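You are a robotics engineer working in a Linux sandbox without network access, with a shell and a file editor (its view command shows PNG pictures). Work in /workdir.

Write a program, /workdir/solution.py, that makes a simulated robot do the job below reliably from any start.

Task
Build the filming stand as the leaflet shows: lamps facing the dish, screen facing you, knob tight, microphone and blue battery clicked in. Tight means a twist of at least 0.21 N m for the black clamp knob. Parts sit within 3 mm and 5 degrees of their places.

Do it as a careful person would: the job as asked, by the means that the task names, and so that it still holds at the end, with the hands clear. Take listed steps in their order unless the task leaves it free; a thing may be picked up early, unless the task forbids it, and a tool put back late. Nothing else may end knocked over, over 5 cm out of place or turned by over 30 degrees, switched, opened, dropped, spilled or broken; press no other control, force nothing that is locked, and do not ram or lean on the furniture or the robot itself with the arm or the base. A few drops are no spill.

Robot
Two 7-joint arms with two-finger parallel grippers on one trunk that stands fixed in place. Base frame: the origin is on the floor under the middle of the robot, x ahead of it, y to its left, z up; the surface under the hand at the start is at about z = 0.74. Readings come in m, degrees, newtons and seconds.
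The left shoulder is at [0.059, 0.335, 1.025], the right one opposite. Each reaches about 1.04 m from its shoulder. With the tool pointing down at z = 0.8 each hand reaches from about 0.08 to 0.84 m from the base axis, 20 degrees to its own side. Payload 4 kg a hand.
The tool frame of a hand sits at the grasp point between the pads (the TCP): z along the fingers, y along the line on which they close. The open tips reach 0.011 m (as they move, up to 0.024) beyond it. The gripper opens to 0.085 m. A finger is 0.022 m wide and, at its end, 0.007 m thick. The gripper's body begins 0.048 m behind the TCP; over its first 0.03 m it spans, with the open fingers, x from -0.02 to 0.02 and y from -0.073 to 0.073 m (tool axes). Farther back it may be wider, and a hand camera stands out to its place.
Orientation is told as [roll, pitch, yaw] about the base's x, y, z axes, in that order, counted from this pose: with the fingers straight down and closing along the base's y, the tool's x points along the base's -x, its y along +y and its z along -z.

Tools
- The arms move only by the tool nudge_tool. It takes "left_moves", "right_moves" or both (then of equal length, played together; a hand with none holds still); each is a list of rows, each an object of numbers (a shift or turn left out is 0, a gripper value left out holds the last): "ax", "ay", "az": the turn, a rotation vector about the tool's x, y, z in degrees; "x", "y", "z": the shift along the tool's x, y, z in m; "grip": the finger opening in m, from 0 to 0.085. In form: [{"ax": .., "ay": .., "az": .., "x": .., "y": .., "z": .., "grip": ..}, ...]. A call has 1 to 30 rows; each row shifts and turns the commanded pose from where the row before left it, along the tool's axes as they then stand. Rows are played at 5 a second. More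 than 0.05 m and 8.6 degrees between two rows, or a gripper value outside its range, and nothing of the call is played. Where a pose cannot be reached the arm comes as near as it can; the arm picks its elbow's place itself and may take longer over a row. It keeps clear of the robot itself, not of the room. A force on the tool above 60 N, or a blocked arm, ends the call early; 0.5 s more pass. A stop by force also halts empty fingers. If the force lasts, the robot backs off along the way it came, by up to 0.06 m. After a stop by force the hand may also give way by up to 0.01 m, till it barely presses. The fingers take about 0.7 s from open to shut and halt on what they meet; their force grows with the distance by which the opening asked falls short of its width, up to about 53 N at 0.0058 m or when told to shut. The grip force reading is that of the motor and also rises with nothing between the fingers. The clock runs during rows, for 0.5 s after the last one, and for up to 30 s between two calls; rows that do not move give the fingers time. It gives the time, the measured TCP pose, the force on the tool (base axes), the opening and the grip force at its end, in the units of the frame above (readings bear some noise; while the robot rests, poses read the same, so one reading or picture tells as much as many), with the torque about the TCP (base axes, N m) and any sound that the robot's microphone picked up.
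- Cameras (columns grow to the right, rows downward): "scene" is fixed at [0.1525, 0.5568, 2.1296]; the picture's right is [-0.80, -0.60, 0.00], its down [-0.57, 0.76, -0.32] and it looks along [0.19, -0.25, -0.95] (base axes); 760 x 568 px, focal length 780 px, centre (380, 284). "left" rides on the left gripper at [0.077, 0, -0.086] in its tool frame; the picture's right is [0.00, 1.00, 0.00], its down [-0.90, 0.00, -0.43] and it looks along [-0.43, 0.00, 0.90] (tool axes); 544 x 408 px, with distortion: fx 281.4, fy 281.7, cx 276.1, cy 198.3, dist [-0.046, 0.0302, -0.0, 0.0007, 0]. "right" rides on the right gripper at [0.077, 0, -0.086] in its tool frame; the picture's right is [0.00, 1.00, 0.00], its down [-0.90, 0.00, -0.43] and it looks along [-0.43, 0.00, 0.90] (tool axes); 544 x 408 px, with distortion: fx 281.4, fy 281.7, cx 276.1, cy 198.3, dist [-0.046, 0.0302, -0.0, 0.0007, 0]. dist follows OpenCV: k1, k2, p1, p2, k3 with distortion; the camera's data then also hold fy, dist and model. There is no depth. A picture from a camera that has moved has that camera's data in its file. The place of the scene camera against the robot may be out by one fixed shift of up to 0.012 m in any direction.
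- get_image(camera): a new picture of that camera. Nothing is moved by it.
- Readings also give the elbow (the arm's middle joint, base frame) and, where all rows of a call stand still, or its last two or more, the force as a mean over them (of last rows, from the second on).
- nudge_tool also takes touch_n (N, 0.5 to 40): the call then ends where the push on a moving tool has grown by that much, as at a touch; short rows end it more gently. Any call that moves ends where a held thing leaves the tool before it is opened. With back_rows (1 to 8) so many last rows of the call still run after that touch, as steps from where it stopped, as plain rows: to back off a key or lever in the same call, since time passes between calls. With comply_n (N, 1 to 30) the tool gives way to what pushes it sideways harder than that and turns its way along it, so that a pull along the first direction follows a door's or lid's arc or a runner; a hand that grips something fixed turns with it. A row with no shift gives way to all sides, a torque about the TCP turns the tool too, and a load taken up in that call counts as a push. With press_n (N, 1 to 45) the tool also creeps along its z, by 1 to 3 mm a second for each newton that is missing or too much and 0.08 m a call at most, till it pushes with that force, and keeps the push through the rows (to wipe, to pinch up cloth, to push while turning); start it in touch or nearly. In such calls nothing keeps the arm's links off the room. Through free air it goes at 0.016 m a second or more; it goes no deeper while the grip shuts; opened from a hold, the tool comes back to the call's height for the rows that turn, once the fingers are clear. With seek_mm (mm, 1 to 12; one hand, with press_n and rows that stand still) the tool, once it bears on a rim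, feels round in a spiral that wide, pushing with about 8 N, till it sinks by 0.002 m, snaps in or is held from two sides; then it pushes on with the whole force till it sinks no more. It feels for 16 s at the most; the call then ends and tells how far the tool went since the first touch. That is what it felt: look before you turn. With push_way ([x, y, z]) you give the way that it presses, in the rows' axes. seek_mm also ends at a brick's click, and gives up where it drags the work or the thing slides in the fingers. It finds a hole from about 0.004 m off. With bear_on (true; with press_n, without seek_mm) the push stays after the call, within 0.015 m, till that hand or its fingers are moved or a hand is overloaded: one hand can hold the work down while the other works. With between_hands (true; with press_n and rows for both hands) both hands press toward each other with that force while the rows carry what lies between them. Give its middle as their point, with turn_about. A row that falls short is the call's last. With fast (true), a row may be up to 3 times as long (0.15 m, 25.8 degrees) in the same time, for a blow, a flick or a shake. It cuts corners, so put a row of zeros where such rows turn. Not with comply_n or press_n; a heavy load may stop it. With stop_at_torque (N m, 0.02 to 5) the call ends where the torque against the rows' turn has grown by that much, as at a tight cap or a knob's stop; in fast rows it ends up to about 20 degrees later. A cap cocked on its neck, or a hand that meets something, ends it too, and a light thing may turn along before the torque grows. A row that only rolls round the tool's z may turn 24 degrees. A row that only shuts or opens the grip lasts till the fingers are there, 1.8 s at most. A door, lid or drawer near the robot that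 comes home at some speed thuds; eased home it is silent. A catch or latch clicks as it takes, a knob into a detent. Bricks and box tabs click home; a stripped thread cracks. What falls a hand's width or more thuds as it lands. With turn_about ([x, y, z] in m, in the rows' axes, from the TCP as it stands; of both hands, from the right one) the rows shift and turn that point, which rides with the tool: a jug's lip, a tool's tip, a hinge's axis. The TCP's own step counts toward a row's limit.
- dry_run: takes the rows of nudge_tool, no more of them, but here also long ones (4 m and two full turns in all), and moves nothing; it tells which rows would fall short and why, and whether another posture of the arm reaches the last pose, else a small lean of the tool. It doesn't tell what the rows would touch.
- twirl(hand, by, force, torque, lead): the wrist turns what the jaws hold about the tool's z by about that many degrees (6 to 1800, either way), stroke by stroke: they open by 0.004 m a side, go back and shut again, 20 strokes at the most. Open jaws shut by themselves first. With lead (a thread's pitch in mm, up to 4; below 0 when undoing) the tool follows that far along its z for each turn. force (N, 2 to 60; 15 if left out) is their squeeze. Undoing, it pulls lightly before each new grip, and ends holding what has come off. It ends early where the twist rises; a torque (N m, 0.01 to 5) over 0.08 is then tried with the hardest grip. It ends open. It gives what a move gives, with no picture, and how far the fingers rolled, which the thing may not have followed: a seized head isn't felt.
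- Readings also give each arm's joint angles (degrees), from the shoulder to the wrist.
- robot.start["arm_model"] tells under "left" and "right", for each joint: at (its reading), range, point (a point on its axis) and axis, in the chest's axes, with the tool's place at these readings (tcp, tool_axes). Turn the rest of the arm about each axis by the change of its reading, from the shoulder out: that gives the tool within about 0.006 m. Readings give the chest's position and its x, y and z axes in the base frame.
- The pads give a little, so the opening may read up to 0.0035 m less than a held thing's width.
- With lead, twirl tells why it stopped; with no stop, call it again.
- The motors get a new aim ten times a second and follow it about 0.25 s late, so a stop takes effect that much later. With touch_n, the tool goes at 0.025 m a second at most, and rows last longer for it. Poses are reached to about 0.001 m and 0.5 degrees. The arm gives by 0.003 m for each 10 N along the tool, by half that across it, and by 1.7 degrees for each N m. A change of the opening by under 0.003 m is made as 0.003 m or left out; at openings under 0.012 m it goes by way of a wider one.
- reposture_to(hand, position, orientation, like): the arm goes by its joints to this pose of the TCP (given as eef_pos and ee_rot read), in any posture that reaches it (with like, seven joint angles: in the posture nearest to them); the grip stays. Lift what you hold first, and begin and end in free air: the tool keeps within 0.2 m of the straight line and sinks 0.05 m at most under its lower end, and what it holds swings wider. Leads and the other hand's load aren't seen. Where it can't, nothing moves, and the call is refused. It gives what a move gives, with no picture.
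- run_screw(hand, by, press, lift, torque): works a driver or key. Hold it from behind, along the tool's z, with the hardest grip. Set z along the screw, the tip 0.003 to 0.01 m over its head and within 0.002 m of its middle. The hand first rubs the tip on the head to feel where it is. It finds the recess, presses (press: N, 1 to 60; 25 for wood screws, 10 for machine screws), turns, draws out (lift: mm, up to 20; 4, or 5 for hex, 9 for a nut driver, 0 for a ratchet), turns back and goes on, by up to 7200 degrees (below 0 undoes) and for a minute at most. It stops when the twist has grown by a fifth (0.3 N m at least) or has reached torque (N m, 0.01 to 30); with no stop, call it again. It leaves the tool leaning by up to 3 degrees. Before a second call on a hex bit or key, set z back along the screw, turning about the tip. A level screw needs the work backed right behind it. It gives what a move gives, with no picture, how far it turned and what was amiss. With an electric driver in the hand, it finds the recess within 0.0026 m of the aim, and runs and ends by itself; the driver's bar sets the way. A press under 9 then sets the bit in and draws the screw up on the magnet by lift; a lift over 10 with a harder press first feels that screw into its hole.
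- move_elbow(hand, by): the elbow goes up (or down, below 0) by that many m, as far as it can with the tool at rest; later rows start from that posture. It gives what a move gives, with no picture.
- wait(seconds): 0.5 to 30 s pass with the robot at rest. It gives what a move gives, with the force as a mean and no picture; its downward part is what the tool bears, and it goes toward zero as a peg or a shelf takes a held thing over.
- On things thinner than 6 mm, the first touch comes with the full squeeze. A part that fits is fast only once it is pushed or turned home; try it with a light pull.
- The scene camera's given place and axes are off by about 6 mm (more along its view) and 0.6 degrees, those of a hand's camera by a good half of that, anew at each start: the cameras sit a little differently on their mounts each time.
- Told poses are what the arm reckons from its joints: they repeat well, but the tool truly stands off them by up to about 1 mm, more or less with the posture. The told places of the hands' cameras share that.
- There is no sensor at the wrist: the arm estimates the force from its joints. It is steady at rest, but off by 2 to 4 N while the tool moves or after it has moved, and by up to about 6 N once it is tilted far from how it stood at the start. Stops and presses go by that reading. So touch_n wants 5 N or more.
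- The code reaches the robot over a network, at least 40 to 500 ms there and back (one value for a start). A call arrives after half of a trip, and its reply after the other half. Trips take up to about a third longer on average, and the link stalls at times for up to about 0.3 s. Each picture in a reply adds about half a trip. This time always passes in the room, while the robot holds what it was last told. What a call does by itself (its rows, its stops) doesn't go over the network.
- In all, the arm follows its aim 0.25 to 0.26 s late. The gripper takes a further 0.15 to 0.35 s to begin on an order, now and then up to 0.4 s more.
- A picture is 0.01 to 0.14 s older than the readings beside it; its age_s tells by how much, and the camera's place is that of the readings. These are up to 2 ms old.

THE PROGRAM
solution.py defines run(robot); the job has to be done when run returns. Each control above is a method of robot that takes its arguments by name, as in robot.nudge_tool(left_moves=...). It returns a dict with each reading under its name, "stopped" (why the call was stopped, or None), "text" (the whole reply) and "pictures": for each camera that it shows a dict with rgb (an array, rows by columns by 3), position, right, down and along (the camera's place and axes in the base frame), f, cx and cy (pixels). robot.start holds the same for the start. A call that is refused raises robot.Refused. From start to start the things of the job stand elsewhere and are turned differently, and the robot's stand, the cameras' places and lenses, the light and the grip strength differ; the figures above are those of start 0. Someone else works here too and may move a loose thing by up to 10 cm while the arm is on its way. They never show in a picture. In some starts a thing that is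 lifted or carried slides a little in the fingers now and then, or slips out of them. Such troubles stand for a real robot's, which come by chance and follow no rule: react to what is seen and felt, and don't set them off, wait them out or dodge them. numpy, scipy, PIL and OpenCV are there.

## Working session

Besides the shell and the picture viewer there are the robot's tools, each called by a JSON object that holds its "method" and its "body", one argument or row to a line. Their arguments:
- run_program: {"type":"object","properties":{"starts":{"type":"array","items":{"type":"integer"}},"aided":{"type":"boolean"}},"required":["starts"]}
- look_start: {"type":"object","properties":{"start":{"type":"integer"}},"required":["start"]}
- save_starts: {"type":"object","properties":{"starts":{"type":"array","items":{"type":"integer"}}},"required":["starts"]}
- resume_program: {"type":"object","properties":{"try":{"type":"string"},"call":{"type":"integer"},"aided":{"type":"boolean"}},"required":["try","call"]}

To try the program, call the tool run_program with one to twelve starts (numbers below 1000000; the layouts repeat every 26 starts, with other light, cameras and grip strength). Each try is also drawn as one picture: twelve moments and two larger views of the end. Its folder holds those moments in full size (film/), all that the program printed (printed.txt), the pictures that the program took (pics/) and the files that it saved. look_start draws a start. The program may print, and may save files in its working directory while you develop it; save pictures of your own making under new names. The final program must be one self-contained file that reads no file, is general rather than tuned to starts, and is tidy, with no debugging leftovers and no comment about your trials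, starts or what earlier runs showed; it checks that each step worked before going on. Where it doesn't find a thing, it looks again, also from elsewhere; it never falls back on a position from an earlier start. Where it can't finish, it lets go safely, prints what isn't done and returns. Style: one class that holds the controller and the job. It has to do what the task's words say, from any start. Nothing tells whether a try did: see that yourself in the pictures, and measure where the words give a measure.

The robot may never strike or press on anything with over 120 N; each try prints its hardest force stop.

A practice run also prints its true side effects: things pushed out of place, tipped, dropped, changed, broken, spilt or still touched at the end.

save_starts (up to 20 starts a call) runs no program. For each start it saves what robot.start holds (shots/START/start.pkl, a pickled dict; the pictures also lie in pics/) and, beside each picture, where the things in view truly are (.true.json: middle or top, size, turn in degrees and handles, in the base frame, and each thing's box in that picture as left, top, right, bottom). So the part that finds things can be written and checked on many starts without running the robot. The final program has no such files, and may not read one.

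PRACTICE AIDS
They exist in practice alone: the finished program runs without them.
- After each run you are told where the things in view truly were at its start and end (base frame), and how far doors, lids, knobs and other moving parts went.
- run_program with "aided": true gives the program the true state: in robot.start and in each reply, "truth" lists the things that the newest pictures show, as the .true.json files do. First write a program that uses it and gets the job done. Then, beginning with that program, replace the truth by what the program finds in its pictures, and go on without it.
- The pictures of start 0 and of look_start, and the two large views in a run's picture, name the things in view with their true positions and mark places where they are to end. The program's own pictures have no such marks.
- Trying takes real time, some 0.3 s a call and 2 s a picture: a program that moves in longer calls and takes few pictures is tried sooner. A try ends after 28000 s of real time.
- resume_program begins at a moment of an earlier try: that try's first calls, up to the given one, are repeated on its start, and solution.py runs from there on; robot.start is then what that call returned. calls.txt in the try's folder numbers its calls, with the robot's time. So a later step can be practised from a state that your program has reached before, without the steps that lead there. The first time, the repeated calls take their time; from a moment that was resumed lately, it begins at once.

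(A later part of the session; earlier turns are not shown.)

```bash
cd /workdir && cat src/e_job.py
```

```text
# ---------------------------------------------------------------------------------------------
# The job.
# ---------------------------------------------------------------------------------------------

def leaflet_step(name, kind, host, seat, depth, clicks=False, press=(0, 0)):
    """A part's seat in its host, how deep it goes in and where on its top it is pushed home (millimetres)."""
    top = SHAPES[kind].corners[:, 2].max()
    return Record(name=name, kind=kind, host=host, seat=seat, depth=depth * MM, clicks=clicks,
                  press=np.array([press[0] * MM, press[1] * MM, top]))


STEPS = [
    leaflet_step('reflector card', 'card', 'base', at(0, 26, 15), 14),
    leaflet_step('dish', 'dish', 'base', at(0, -30, 15), 4),
    leaflet_step('monitor', 'monitor', 'base', at(-78, 72, 15), 20),
    leaflet_step('power bank', 'power bank', 'base', at(78, 72, 15), 20),
    leaflet_step('left stalk', 'stalk', 'base', at(-100, -30, 15), 25),
    leaflet_step('right stalk', 'stalk', 'base', at(100, -30, 15), 25),
    leaflet_step('left lamp', 'head', 'left stalk', at(3, 0, 70, 90), 20),
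    leaflet_step('right lamp', 'head', 'right stalk', at(-3, 0, 70, -90), 20),
    leaflet_step('left diffuser', 'diffuser', 'left lamp', at(0, -12.65, 4.5), 45.5),
    leaflet_step('right diffuser', 'diffuser', 'right lamp', at(0, -12.65, 4.5), 45.5),
    leaflet_step('left lamp battery', 'yellow battery', 'left lamp', at(0, 5, 28), 22),
    leaflet_step('right lamp battery', 'yellow battery', 'right lamp', at(0, 5, 28), 22),
    leaflet_step('column', 'column', 'base', at(0, 70, 15), 50),
    leaflet_step('boom', 'boom', 'column', at(0, -32.5, 146), 24, press=(0, 50)),
    leaflet_step('knob', 'knob', 'boom', at(0, 32.5, 32), 8),
    leaflet_step('microphone', 'microphone', 'boom', at(0, 80.3, 18), 14, clicks=True),
    leaflet_step('camera', 'camera', 'boom', at(0, -67.5, 4), 15),
    leaflet_step('windshield', 'windshield', 'microphone', at(0, 0, 35), 25),
    leaflet_step('blue battery', 'blue battery', 'camera', at(0, 0, 28), 19, clicks=True),
]
TRAYS = ('grey tray', 'beige tray')
HOLDERS = [('card', 'grey tray', at(-75, 35, 10)), ('monitor', 'grey tray', at(80, 35, 10)),
           ('column', 'grey tray', at(-105, 115, 10)), ('stalk', 'grey tray', at(-20, 115, 10)),
           ('stalk', 'grey tray', at(40, 115, 10)), ('diffuser', 'beige tray', at(-100, 110, 10)),
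           ('diffuser', 'beige tray', at(-10, 110, 10))]
SEARCH_ORDER = ['boom', 'dish', 'windshield', 'yellow battery', 'blue battery', 'monitor', 'head', 'camera',
                'microphone', 'knob', 'card', 'power bank', 'diffuser', 'column', 'stalk']
DARK_KINDS = ('head', 'camera', 'microphone', 'knob')  # these may be taken for one another
KNOB_PITCH, KNOB_TWIST = 1.25, 0.36
FACING_YAW = -90
BASE_LIFT = 0.02
GIVE = 0.3 * MM  # of the arm along the tool, for each newton

HANDS = ('left', 'right')
OTHER = {'left': 'right', 'right': 'left'}
SIDE = {'left': 1, 'right': -1}
EASY_POSTURES = {'left': [-38, 15, 0, 81, 0, 84, 126], 'right': [-22, 9, 0, 88, 0, 83, 118]}
ROOM = box_set([as_box(block(1100, 2400, 0, TABLE / MM, 750)), as_box(block(500, 1100, 0, 880, -80))])
WALL = box_set([as_box(block(2000, 200, 0, 2000, 500, -900))])  # counted from the middle of the work
FLAT = spreads(0.05, 4, 4, 0.2)
LEANING = spreads(1, 4, 4, 0.6)
SEATED = spreads(0.8, 1.5, 1.5, 0.3)


class StandBuilder:
    """Drives the robot, keeps track of where everything is, and works through the leaflet."""

    def __init__(self, robot):
        self.robot, self.readings = robot, dict(robot.start)
        chest = pose(np.transpose(robot.start['chest axes']), robot.start['chest position'])
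        self.arms = {hand: make_arm(robot.start['arm_model'][hand], chest) for hand in HANDS}
        self.tools = {hand: self.read_tool(hand) for hand in HANDS}
        self.told_mounts = {hand: [] for hand in HANDS}
        self.corrections = {hand: np.eye(4) for hand in HANDS}
        self.tried = {hand: [] for hand in HANDS}
        self.furniture, self.parts, self.built, self.held = {}, [], {}, {}
        self.unseen = box_set([as_box(block(900, 2000, 0, 975, 700))])
        self.edge, self.middle, self.clicked = None, 0.1, False

    # ----- The robot's state ------------------------------------------------------------------

    def read_tool(self, hand):
        roll, pitch, yaw = self.readings[f'{hand}_ee_rot']
        return pose(tool_rotation(yaw, pitch, roll), self.readings[f'{hand}_eef_pos'])

    def set_tool(self, hand, tool):
        self.tools[hand] = tool
        if hand in self.held:
            self.held[hand].pose = tool @ inverse(self.held[hand].grasp.pose)

    def joints(self, hand):
        return np.array(self.readings[f'{hand}_joint angles'], float)

    def opening(self, hand):
        return float(np.clip(self.readings[f'{hand}_width'], 0, OPEN))

    def call(self, control, **arguments):
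        try:
            reply = getattr(self.robot, control)(**arguments)
        except self.robot.Refused as refusal:
            raise RuntimeError(f'{control} was refused: {refusal}') from refusal
        self.readings.update(reply)
        self.clicked |= any(sound in str(reply.get('heard')) for sound in ('click', 'snap'))
        for hand in HANDS:
            self.set_tool(hand, self.read_tool(hand))
        return reply

    def spans(self, hand, grasp):
        """Whether the fingers squeeze and stand as they do in this grasp."""
        least = 0 if grasp.shut else max(0.3 * grasp.width, grasp.width - 0.007)
        return self.opening(hand) > least and self.readings[f'{hand}_grasp_force'] > 1.5

    def check_hold(self, hand):
        """Raises if the hand should hold a part and its fingers have shut further than that allows."""
        part = self.held.get(hand)
        if part and not self.spans(hand, part.grasp):
            part.doubtful, part.grasp.width = True, max(self.opening(hand), 0.005)
            if self.spans(hand, part.grasp):
                raise RuntimeError(f'the {part.kind} has turned in the {hand} hand')
            del self.held[hand]
            raise RuntimeError(f'the {part.kind} slipped out of the {hand} hand')

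    # ----- What stands where --------------------------------------------------------------------

    def things(self, *without):
        everything = [*self.furniture.values(), *self.parts]
        return [thing for thing in everything if thing.pose is not None and not any(thing is other for other in without)]

    def known(self, *without):
        return [(thing.shape, thing.pose) for thing in self.things(*without)]

    def scenery(self, *without):
        """The boxes of the ground (table and plates) and of everything that stands on it."""
        ground, others = [ROOM], [self.unseen, placed(WALL, pose(position=self.middle * EY))]
        for thing in self.things(*without):
            boxes = placed(thing.shape.hull, thing.pose)
            plates = int(thing.shape.floor > 0)
            ground.append(some(boxes, slice(plates)))
            others.append(some(boxes, slice(plates, None)))
        return joined(ground), joined(others)

    def arm_boxes(self, hand):
        return arm_boxes(self.arms[hand], self.joints(hand), self.tools[hand], self.opening(hand))

    def obstacles(self, hand):
        return joined([*self.scenery(self.held.get(hand)), self.arm_boxes(OTHER[hand])])

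    def body(self, hand):
        """The boxes of the hand and of what it holds, in the tool frame."""
        part = self.held.get(hand)
        return loaded_hand(part.shape, part.grasp) if part else hand_boxes(self.opening(hand))

    def add_part(self, kind, t):
        self.parts.append(Record(kind=kind, shape=SHAPES[kind], pose=t, doubtful=t is None, grasp=None, jammed=False))
        return self.parts[-1]

    def is_loose(self, part):
        return not any(part is other for other in [*self.built.values(), *self.held.values()])

    def move_stand(self, name, t):
        """Notes a new pose for a built part; whatever is built on it goes along."""
        change = t @ inverse(self.built[name].pose)
        for step in STEPS:
            if step.host == name and step.name in self.built:
                self.move_stand(step.name, change @ self.built[step.name].pose)
        self.built[name].pose = t

    # ----- Moving -----------------------------------------------------------------------------

    def play_together(self, rows, **options):
        """Plays equally many rows for each of some hands and tells why they were stopped, if they were."""
        stopped = None
        for first in range(0, max(map(len, rows.values()), default=0), 30):
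            if not stopped:
                stopped = self.call('nudge_tool', **{f'{hand}_moves': rows[hand][first:first + 30] for hand in rows}, **options)['stopped']
        return stopped

    def play(self, hand, rows, **options):
        stopped = self.play_together({hand: rows}, **options)
        self.check_hold(hand)
        return stopped

    def shift_to(self, hand, goal, step=0.02, opening=None):
        """A short straight move through free air; a hand that starts from a push may need a second go."""
        rows = [] if opening is None else [{'grip': opening}]
        for _ in range(2):
            stopped = self.play(hand, rows + rows_along(self.tools[hand], straight_way(self.tools[hand], goal, step, 6)) + [{}])
            short = np.linalg.norm(goal[:3, 3] - self.tools[hand][:3, 3])
            if stopped or short < 0.004:
                break
        if stopped or short > 0.008:
            raise RuntimeError(f'the {hand} hand did not arrive: {stopped or "it fell short"}')

    def feel_to(self, hand, goal, force=8):
        """A slow straight move that ends at a touch; tells by how much it fell short."""
        self.play(hand, rows_along(self.tools[hand], straight_way(self.tools[hand], goal, 0.004, 1.5)), touch_n=force)
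        return np.linalg.norm(goal[:3, 3] - self.tools[hand][:3, 3])

    def grip(self, hand, opening):
        self.call('nudge_tool', **{f'{hand}_moves': [{'grip': opening}, {}]})

    def let_go(self, hand):
        part = self.held.pop(hand)
        self.grip(hand, best_opening(part.grasp.width, self.tools[hand], self.scenery(part)[1]))

    def rise(self, hand, least=0.03):
        """Goes straight up until the hand and its load are clear of everything."""
        goal = cleared(self.body(hand), self.tools[hand], joined(self.scenery(self.held.get(hand))), least)
        self.shift_to(hand, goal, 0.012 if hand in self.held else 0.025)

    def route(self, hand, goals, margins=(0.02,)):
        """A route to the first of the goals that has one, with the widest of the margins that allows one; or None."""
        task = self.body(hand), self.obstacles(hand)
        routes = (plan_route(self.arms[hand], self.joints(hand), self.tools[hand], goal, *task, margin) for margin in margins for goal in goals)
        return next(filter(None, routes), None)

    def way_out(self, hand):
        """A route to the resting pose, or else to some pose high at the arm's own side; or None."""
        rest, now = self.rest_pose(hand), self.tools[hand][:3, :3]
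        goals = [pose(r, rest[:3, 3] + shift) for shift in (0, (0.1, -0.2 * SIDE[hand], 0.03))
                 for r in (rest[:3, :3], swing(now[:, 2], -EZ) @ now, now)]
        return self.route(hand, goals, (0.02, 0.012, 0.007))

    def rest_joints(self, hand):
        arm, easy = self.arms[hand], np.array(EASY_POSTURES[hand], float)
        return followed(arm, easy, straight_way(forward(arm, easy[None])[0][0], self.rest_pose(hand)))[-1]

    def resting_boxes(self, hand):
        return arm_boxes(self.arms[hand], self.rest_joints(hand), self.rest_pose(hand), OPEN)

    def route_from_rest(self, hand, goal, body, obstacles, margin=0.02):
        """The route that the arm would take from its resting posture, or None."""
        return plan_route(self.arms[hand], self.rest_joints(hand), self.rest_pose(hand), goal, body, obstacles, margin)

    def follow(self, hand, route):
        loaded = hand in self.held
        pace, rows = (0.04, 8.2) if loaded else (0.07, 17), []
        for start, end, long_way in route.legs:
            if np.abs(start - end).max() > 1e-6:
                rows += rows_along(start, straight_way(start, end, *pace, long_way)) + [{}]
        stopped = self.play(hand, rows + [{}], fast=not loaded)
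        miss = inverse(route.legs[-1][1]) @ self.tools[hand]
        if stopped or np.linalg.norm(miss[:3, 3]) > 0.012 or angle_of(miss) > 6:
            raise RuntimeError(f'the {hand} hand did not arrive: {stopped or "it fell short"}')
        if elbow_swivel(self.arms[hand], self.joints(hand)) > 28:
            self.call('move_elbow', hand=hand, by=0.3)

    def travel(self, hand, goal):
        """Takes the hand to a pose clear of things, by way of its resting posture if need be."""
        route = self.route(hand, [goal], (0.02, 0.015))
        if route is None:
            self.unwind(hand)
            route = self.route(hand, [goal], (0.02, 0.015, 0.012))
        if route is None:
            raise RuntimeError(f'there is no way for the {hand} hand')
        self.follow(hand, route)

    def unwind(self, hand):
        """Brings the arm back to an easy posture at its side."""
        route = self.way_out(hand)
        if route:
            self.follow(hand, route)
        else:
            self.shift_to(hand, shifted(self.tools[hand], max(1.1 - self.tools[hand][2, 3], 0) * EZ), 0.03)
        self.call('reposture_to', hand=hand, position=self.rest_pose(hand)[:3, 3].tolist(),
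                  orientation=[0, 0, 90 * SIDE[hand]], like=EASY_POSTURES[hand])
        self.check_hold(hand)

    def rest_pose(self, hand):
        return pose(tool_rotation(90 * SIDE[hand]), (0.41, self.middle + 0.53 * SIDE[hand], 1.07))

    def rest(self, hand):
        if np.linalg.norm(self.tools[hand][:3, 3] - self.rest_pose(hand)[:3, 3]) > 0.03:
            self.travel(hand, self.rest_pose(hand))

    def freest_first(self):
        """The hands in the order in which they can leave: an empty one first, and one that the other doesn't hem in."""
        return sorted(HANDS, key=lambda hand: (self.way_out(hand) is None, hand in self.held))

    # ----- Looking ----------------------------------------------------------------------------

    def view_of(self, hand, picture):
        told = camera_pose(picture)
        self.told_mounts[hand].append(inverse(self.read_tool(hand)) @ told)
        mount = np.median(self.told_mounts[hand], 0)
        self.set_tool(hand, told @ inverse(pose(Rotation.from_matrix(mount[:3, :3]).as_matrix(), mount[:3, 3])))
        fingers = placed(joined([finger_boxes(self.opening(hand)), link_boxes(self.opening(hand))]), self.tools[hand])
        return make_view(picture, hand, self.tools[hand], joined([fingers, self.arm_boxes(OTHER[hand])]), self.corrections[hand])

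    def look(self, hand):
        return self.view_of(hand, self.robot.get_image(camera=hand)['pictures'][hand])
< truncated lines 286-850 >
...st.pose, host.shape.points)
        mouth = mouth[np.argsort(np.linalg.norm(mouth - apply(self.seat_of(step), step.depth * EZ), axis=1))[:80]]
        best, least = above, np.inf
        for shift, lift in itertools.product((0, 0.015, 0.03, 0.045), (0, 0.02)):
            tool = shifted(above, shift * back + lift * EZ)
            screens = placed(joined([placed(part.shape.hull, inverse(part.grasp.pose)), finger_boxes(part.grasp.width)]), tool)
            cost = boxes_hide(screens, apply(tool, MOUNT[:3, 3]), mouth).mean() + 6 * (shift + lift)
            if cost < least and box_gaps(body, tool, obstacles)[0] > 0.012 and strain(self.arms[hand], tool) < strain(self.arms[hand], above) + 1:
                best, least = tool, cost
        return best

    def look_across(self, hand, step):
        """A list with the other hand's view of the held part, shifted so that it shows the host where that is thought to be."""
        other, host = OTHER[hand], self.built[step.host]
        mouth = apply(step.seat, (step.depth + 0.004) * EZ)
        across = unit(self.tools[hand][:3, 1] * (1, 1, 0))
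        views = self.look_at(other, apply(host.pose, mouth), 0.22, [side * across - 0.8 * EZ for side in (-1, 1)])
        self.rest(other)
        for view in views:
            found = refitted(host.shape, host.pose, [view], self.known(host), spreads(0.05, 0.05, 1.5, 0.5), 0.002, SLIDING)
            if found.edges > 0.3:
                view.camera = shifted(view.camera, apply(host.pose, mouth) - apply(found.pose, mouth))
        return views

    def aim(self, hand, step, goal, both):
        """Looks at the held part and at its host, with one camera or both; returns the part's seat as it now shows."""
        view = self.look(hand)
        self.see_stand(view, step.host)
        self.see_held(hand, [view, *(self.look_across(hand, step) if both else [])])
        return nearest_alike(self.held[hand].shape, self.seat_of(step), goal)

    def insert(self, hand, step, goal):
        """Lowers the held part into its seat, as deep as the fingers may go."""
        part = self.held[hand]
        for _ in range(3):
            self.travel(hand, self.hover_pose(hand, step, goal))
            goal = self.aim(hand, step, goal, False)
            tool, up = goal @ part.grasp.pose, self.seat_of(step)[:3, 2]
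            self.shift_to(hand, shifted(tool, (self.tools[hand][:3, 3] - tool[:3, 3]) @ up * up))
            if self.feel_to(hand, shifted(tool, (step.depth + 0.006) * up)) > 0.003:
                self.shift_to(hand, shifted(self.tools[hand], 0.005 * up))
            goal = self.aim(hand, step, goal, True)
            tool, up = goal @ part.grasp.pose, self.seat_of(step)[:3, 2]
            heights = np.arange(0, max(step.depth - 0.006, MM), MM)
            widths = np.full(len(heights), part.grasp.width)
            free = np.isfinite(crowding(widths, shifted(tool, heights[:, None] * up), *self.scenery(part)))
            if not free.any() and step.kind != 'knob':
                raise RuntimeError(f'the {part.kind} sits too badly in the hand')
            self.shift_to(hand, shifted(tool, (step.depth + 0.003) * up))
            self.clicked = False
            if self.press_in(hand, step, tool, up, heights[np.argmax(free)]):
                return
            self.rise(hand, 0.015)
        raise RuntimeError(f'the {part.kind} does not go into its seat')

    def press_in(self, hand, step, tool, up, lowest):
        """Goes down to the lowest height over `tool`, feeling round for the hole if need be; tells whether the part is in."""
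        part = self.held[hand]

        def height():
            return (self.tools[hand][:3, 3] - tool[:3, 3]) @ up

        def lower(force):
            aside = apply(part.pose, part.shape.middle) - apply(tool @ inverse(part.grasp.pose), part.shape.middle)
            self.feel_to(hand, shifted(tool, aside + ((lowest or -0.002) - aside @ up) * up), force)

        lower(6)
        if step.depth < 0.01:
            return True
        if height() > max(step.depth - 0.007, lowest + 0.002):
            self.play(hand, [{}], press_n=10, seek_mm=3, push_way=(-up @ self.tools[hand][:3, :3]).tolist())
        if lowest + 0.002 < height() < step.depth - 0.001:
            lower(11)
        if height() > max(0.6 * step.depth, lowest + 0.002):
            return False
        if step.clicks and not lowest:
            self.press_to_click(hand, up)
        return True

    def bear_down(self, hand, up, force):
        """Moves the hand's aim by as much as the arm gives, so that it comes to push with about this force."""
        tool = self.tools[hand]
        more = (force - up @ self.readings[f'{hand}_wrist_force']) * GIVE * (1 + (up @ tool[:3, 2]) ** 2) / 2
        self.play(hand, rows_along(tool, straight_way(tool, shifted(tool, -more * up), 0.002)) + [{}] * 3)

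    def press_to_click(self, hand, up):
        """Pushes ever harder until a click is heard or the hand sinks too far, and eases off."""
        start = self.tools[hand][:3, 3]
        for force in (18, 26, 34, 42, 49, 51):
            if not self.clicked and (start - self.tools[hand][:3, 3]) @ up < 0.007:
                self.bear_down(hand, up, force)
        self.bear_down(hand, up, 3)

    def tighten(self, hand):
        """Screws the knob down until the twist has risen to what is asked."""
        knob = self.held.pop(hand)
        knob.doubtful, start = True, self.tools[hand][2, 3]
        for _ in range(6):
            reply = self.call('twirl', hand=hand, by=1800, force=20, torque=KNOB_TWIST, lead=KNOB_PITCH)
            if reply['stopped']:
                break
        knob.pose = shifted(knob.pose, (self.tools[hand][2, 3] - start) * EZ)
        if 'torque asked' not in str(reply['stopped']):
            raise RuntimeError(f'the knob did not get tight: {reply["stopped"]}')

    def push_home(self, part, step):
        """Pushes on the part's top with shut fingertips; returns the hand and the part's height over its seat as felt."""
        seat, height = self.seat_of(step), self.height_over_seat(part, step)
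        top = apply(nearest_alike(part.shape, part.pose, seat), step.press)
        yaws = heading(seat[:3, 1]) + np.arange(0, 360, 180 if step.kind in ('head', 'camera') else 30)
        yaw, pitch = np.array(list(itertools.product(yaws, (0, -12, 12, -24, 24)))).T
        r = tool_rotation(yaw, pitch)
        tools = pose(r, top - r @ (tip_reach(0) * EZ) - 0.011 * np.sign(-r[:, 2, :1] * (pitch != 0)[:, None]) * r[:, :, 0])
        costs = (pitch / 12) ** 2 + crowding(np.zeros(len(tools)), shifted(tools, -(height + MM) * EZ), *self.scenery(part))
        costs = np.array([costs + strain(self.arms[hand], shifted(tools, 0.02 * EZ)) + 3 * np.linalg.norm(self.tools[hand][:3, 3] - top)
                          + (angle_of(inverse(self.tools[hand]) @ tools) / 150) ** 2 for hand in HANDS])
        for h, k in zip(*np.unravel_index(cheapest(costs.ravel(), 30), costs.shape)):
            hand, above = HANDS[h], shifted(tools[k], 0.025 * EZ)
            if self.route_from_rest(hand, above, hand_boxes(0), joined([*self.scenery(), self.resting_boxes(OTHER[hand])])):
                break
        else:
            raise RuntimeError(f'there is no way to push on the {part.kind}')
        self.rest(OTHER[hand])
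        if box_gaps(hand_boxes(0), self.tools[hand], self.obstacles(hand))[0] < 0.01:
            self.rise(hand)
        self.grip(hand, 0)
        self.travel(hand, above)
        self.shift_to(hand, shifted(tools[k], 0.01 * EZ))
        home = shifted(tools[k], -height * EZ)
        self.feel_to(hand, shifted(home, -0.006 * EZ), 10)
        if step.clicks:
            self.press_to_click(hand, EZ)
        elif self.tools[hand][2, 3] > home[2, 3] + 0.0015:
            self.bear_down(hand, EZ, 24)
        felt = self.tools[hand][2, 3] - home[2, 3]
        self.shift_to(hand, shifted(self.tools[hand], 0.045 * EZ), 0.012)
        return hand, felt

    def seated_fit(self, part, step, views):
        """The best pose for a part that stands in its seat, upright or leaning in its play, home or not."""
        others = self.known(part)
        play = np.degrees(MM / step.depth) * (np.ptp(part.shape.corners, axis=0) < 0.025)
        leans = pose(np.array([turn(EX, a * play[1]) @ turn(EY, b * play[0]) for a in (0, -1, 1) for b in (0, -1, 1)]))
        pivot = pose(position=step.depth / 2 * EZ)
        heights = pose(position=np.arange(0, step.depth + 0.003, 0.003)[:, None, None] * EZ)
        poses = self.seat_of(step) @ pivot @ leans @ inverse(pivot) @ heights
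        scores = overall_scores(part.shape, poses.reshape(-1, 4, 4), views, MM).reshape(poses.shape[:2]) - 0.01 * angle_of(leans)
        poses = [poses[k, np.argmax(scores[k])] for k in np.unique([0, np.argmax(scores.max(1))])]
        poses = [fitted(part.shape, t, views, others, spreads(1.5, 2, 0.7, 1), 3, about=t[:3, 3]) for t in poses]
        home, *raised = [judged(part.shape, t, views, others) for t in poses]
        return raised[0] if raised and raised[0].evidence > 1.15 * home.evidence + 5 else home

    def look_in_seat(self, part, step):
        """Looks from several sides whether a part that was let go of at its seat stands in it."""
        middle = apply(self.seat_of(step), part.shape.middle)
        found = self.seated_fit(part, step, self.look_round(middle, 0.24, 3, 35))
        if found.edges > 0.3 and found.colours > 0.3:
            part.pose, part.doubtful = found.pose, False

    def see_seated(self, hand, part, step):
        """Looks at a part that has just been let go of, and returns how far above its seat it stands."""
        part.doubtful = True
        if self.opening(hand) < OPEN - 0.005 and box_gaps(hand_boxes(OPEN), self.tools[hand], self.obstacles(hand))[0] > 0.008:
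            self.grip(hand, OPEN)
        view = self.look(hand)
        self.see_stand(view, step.host)
        found = self.seated_fit(part, step, [view])
        if found.edges > 0.4 and found.colours > 0.4:
            part.pose, part.doubtful = found.pose, False
        else:
            self.look_in_seat(part, step)
        if part.doubtful:
            raise RuntimeError(f'the {part.kind} does not show in its seat')
        return self.height_over_seat(part, step)

    def fit_part(self, step):
        """One step of the leaflet: fetches the part, puts it in, drives it home and checks it."""
        part = self.parts_for(step)[0]
        height = np.inf if part.doubtful else self.height_over_seat(part, step)
        if step.kind == 'knob' or part.jammed or height > step.depth - 0.004:
            part, plan = self.plan_step(step)
            on_thread = step.kind == 'knob' and height < step.depth - 0.0015
            hand = self.take(part, plan) if on_thread else self.fetch(part, plan)
            if not on_thread:
                self.insert(hand, step, plan.goal)
            if step.kind == 'knob':
                self.tighten(hand)
            else:
                self.let_go(hand)
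            part.doubtful, part.jammed = True, False
            self.rise(hand, 0.04)
            height = self.see_seated(hand, part, step)
        self.finish_part(part, step, height)

    def finish_part(self, part, step, height):
        """Pushes a part home if it stands proud of its seat or hasn't clicked, and notes it as built."""
        if step.kind not in ('dish', 'knob') and np.isfinite(height) and (height > 0.002 or step.clicks and not self.clicked):
            hand, felt = self.push_home(part, step)
            height = self.see_seated(hand, part, step)
            if abs(felt) < 0.002 and np.isfinite(height):
                part.pose, height = shifted(part.pose, -height * EZ), 0
        if height > (0.005 if step.kind == 'dish' else 0.003):
            part.jammed = not (step.clicks and self.clicked)
            raise RuntimeError(f'the {part.kind} is not home')
        if step.clicks and not self.clicked:
            raise RuntimeError(f'the {part.kind} did not click')
        part.pose = shifted(part.pose, -height * EZ)
        self.built[step.name] = part

    def settle_doubts(self, step):
        """Looks again for the loose parts that may have moved, and for those that the step needs and were not found."""
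        for part in self.parts:
            wanted = step is not None and part.kind == step.kind
            if part.doubtful and self.is_loose(part) and (wanted or part.pose is not None):
                if wanted and part.pose is not None and np.isfinite(self.height_over_seat(part, step)):
                    self.look_in_seat(part, step)
                if part.doubtful:
                    self.find_again(part)

    def persist(self, name, action, step=None):
        """Tries an action a few times, freeing the hands and looking again after each trouble."""
        self.tried = {hand: [] for hand in HANDS}
        for attempt in range(7):
            try:
                if attempt:
                    self.clear_hands()
                if not self.held:
                    if self.built['base'].doubtful or attempt in (2, 5):
                        self.find_base_again()
                    self.settle_doubts(step)
                    return action()
            except RuntimeError as trouble:
                print(f'{name}: {trouble}')
        raise RuntimeError(f'gave up on the {name}')

    def check_stand(self):
        """Looks round the finished stand, and counts as loose what clearly no longer shows in its seat."""
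        views = self.look_round(self.built['base'].pose[:3, 3] + 0.1 * EZ, 0.32, 6, 40)
        results = [self.seated_fit(self.built[step.name], step, views) for step in STEPS]
        for step, found in zip(STEPS, results):
            if step.host not in self.built or found.due > 200 and found.edges < 0.15 and found.colours < 0.25:
                self.built.pop(step.name).doubtful = True

    def build(self):
        self.find_everything()
        try:
            self.persist('base', self.place_base)
        except RuntimeError as trouble:
            print(trouble)
        for _ in range(2):
            for step in STEPS:
                if step.name not in self.built:
                    self.persist(step.name, functools.partial(self.fit_part, step), step)
            self.check_stand()
            if all(step.name in self.built for step in STEPS):
                break

    def run(self):
        try:
            self.build()
        except RuntimeError as trouble:
            print(trouble)
        for _ in range(3):
            self.clear_hands()
        undone = [step.name for step in STEPS if step.name not in self.built]
        if 'base' in self.built and abs(self.base_amiss()) > 20:
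            undone.append('turning the screen to the front')
        print('Not done: ' + ', '.join(undone) if undone else 'The filming stand is built.')


def run(robot):
    StandBuilder(robot).run()
```

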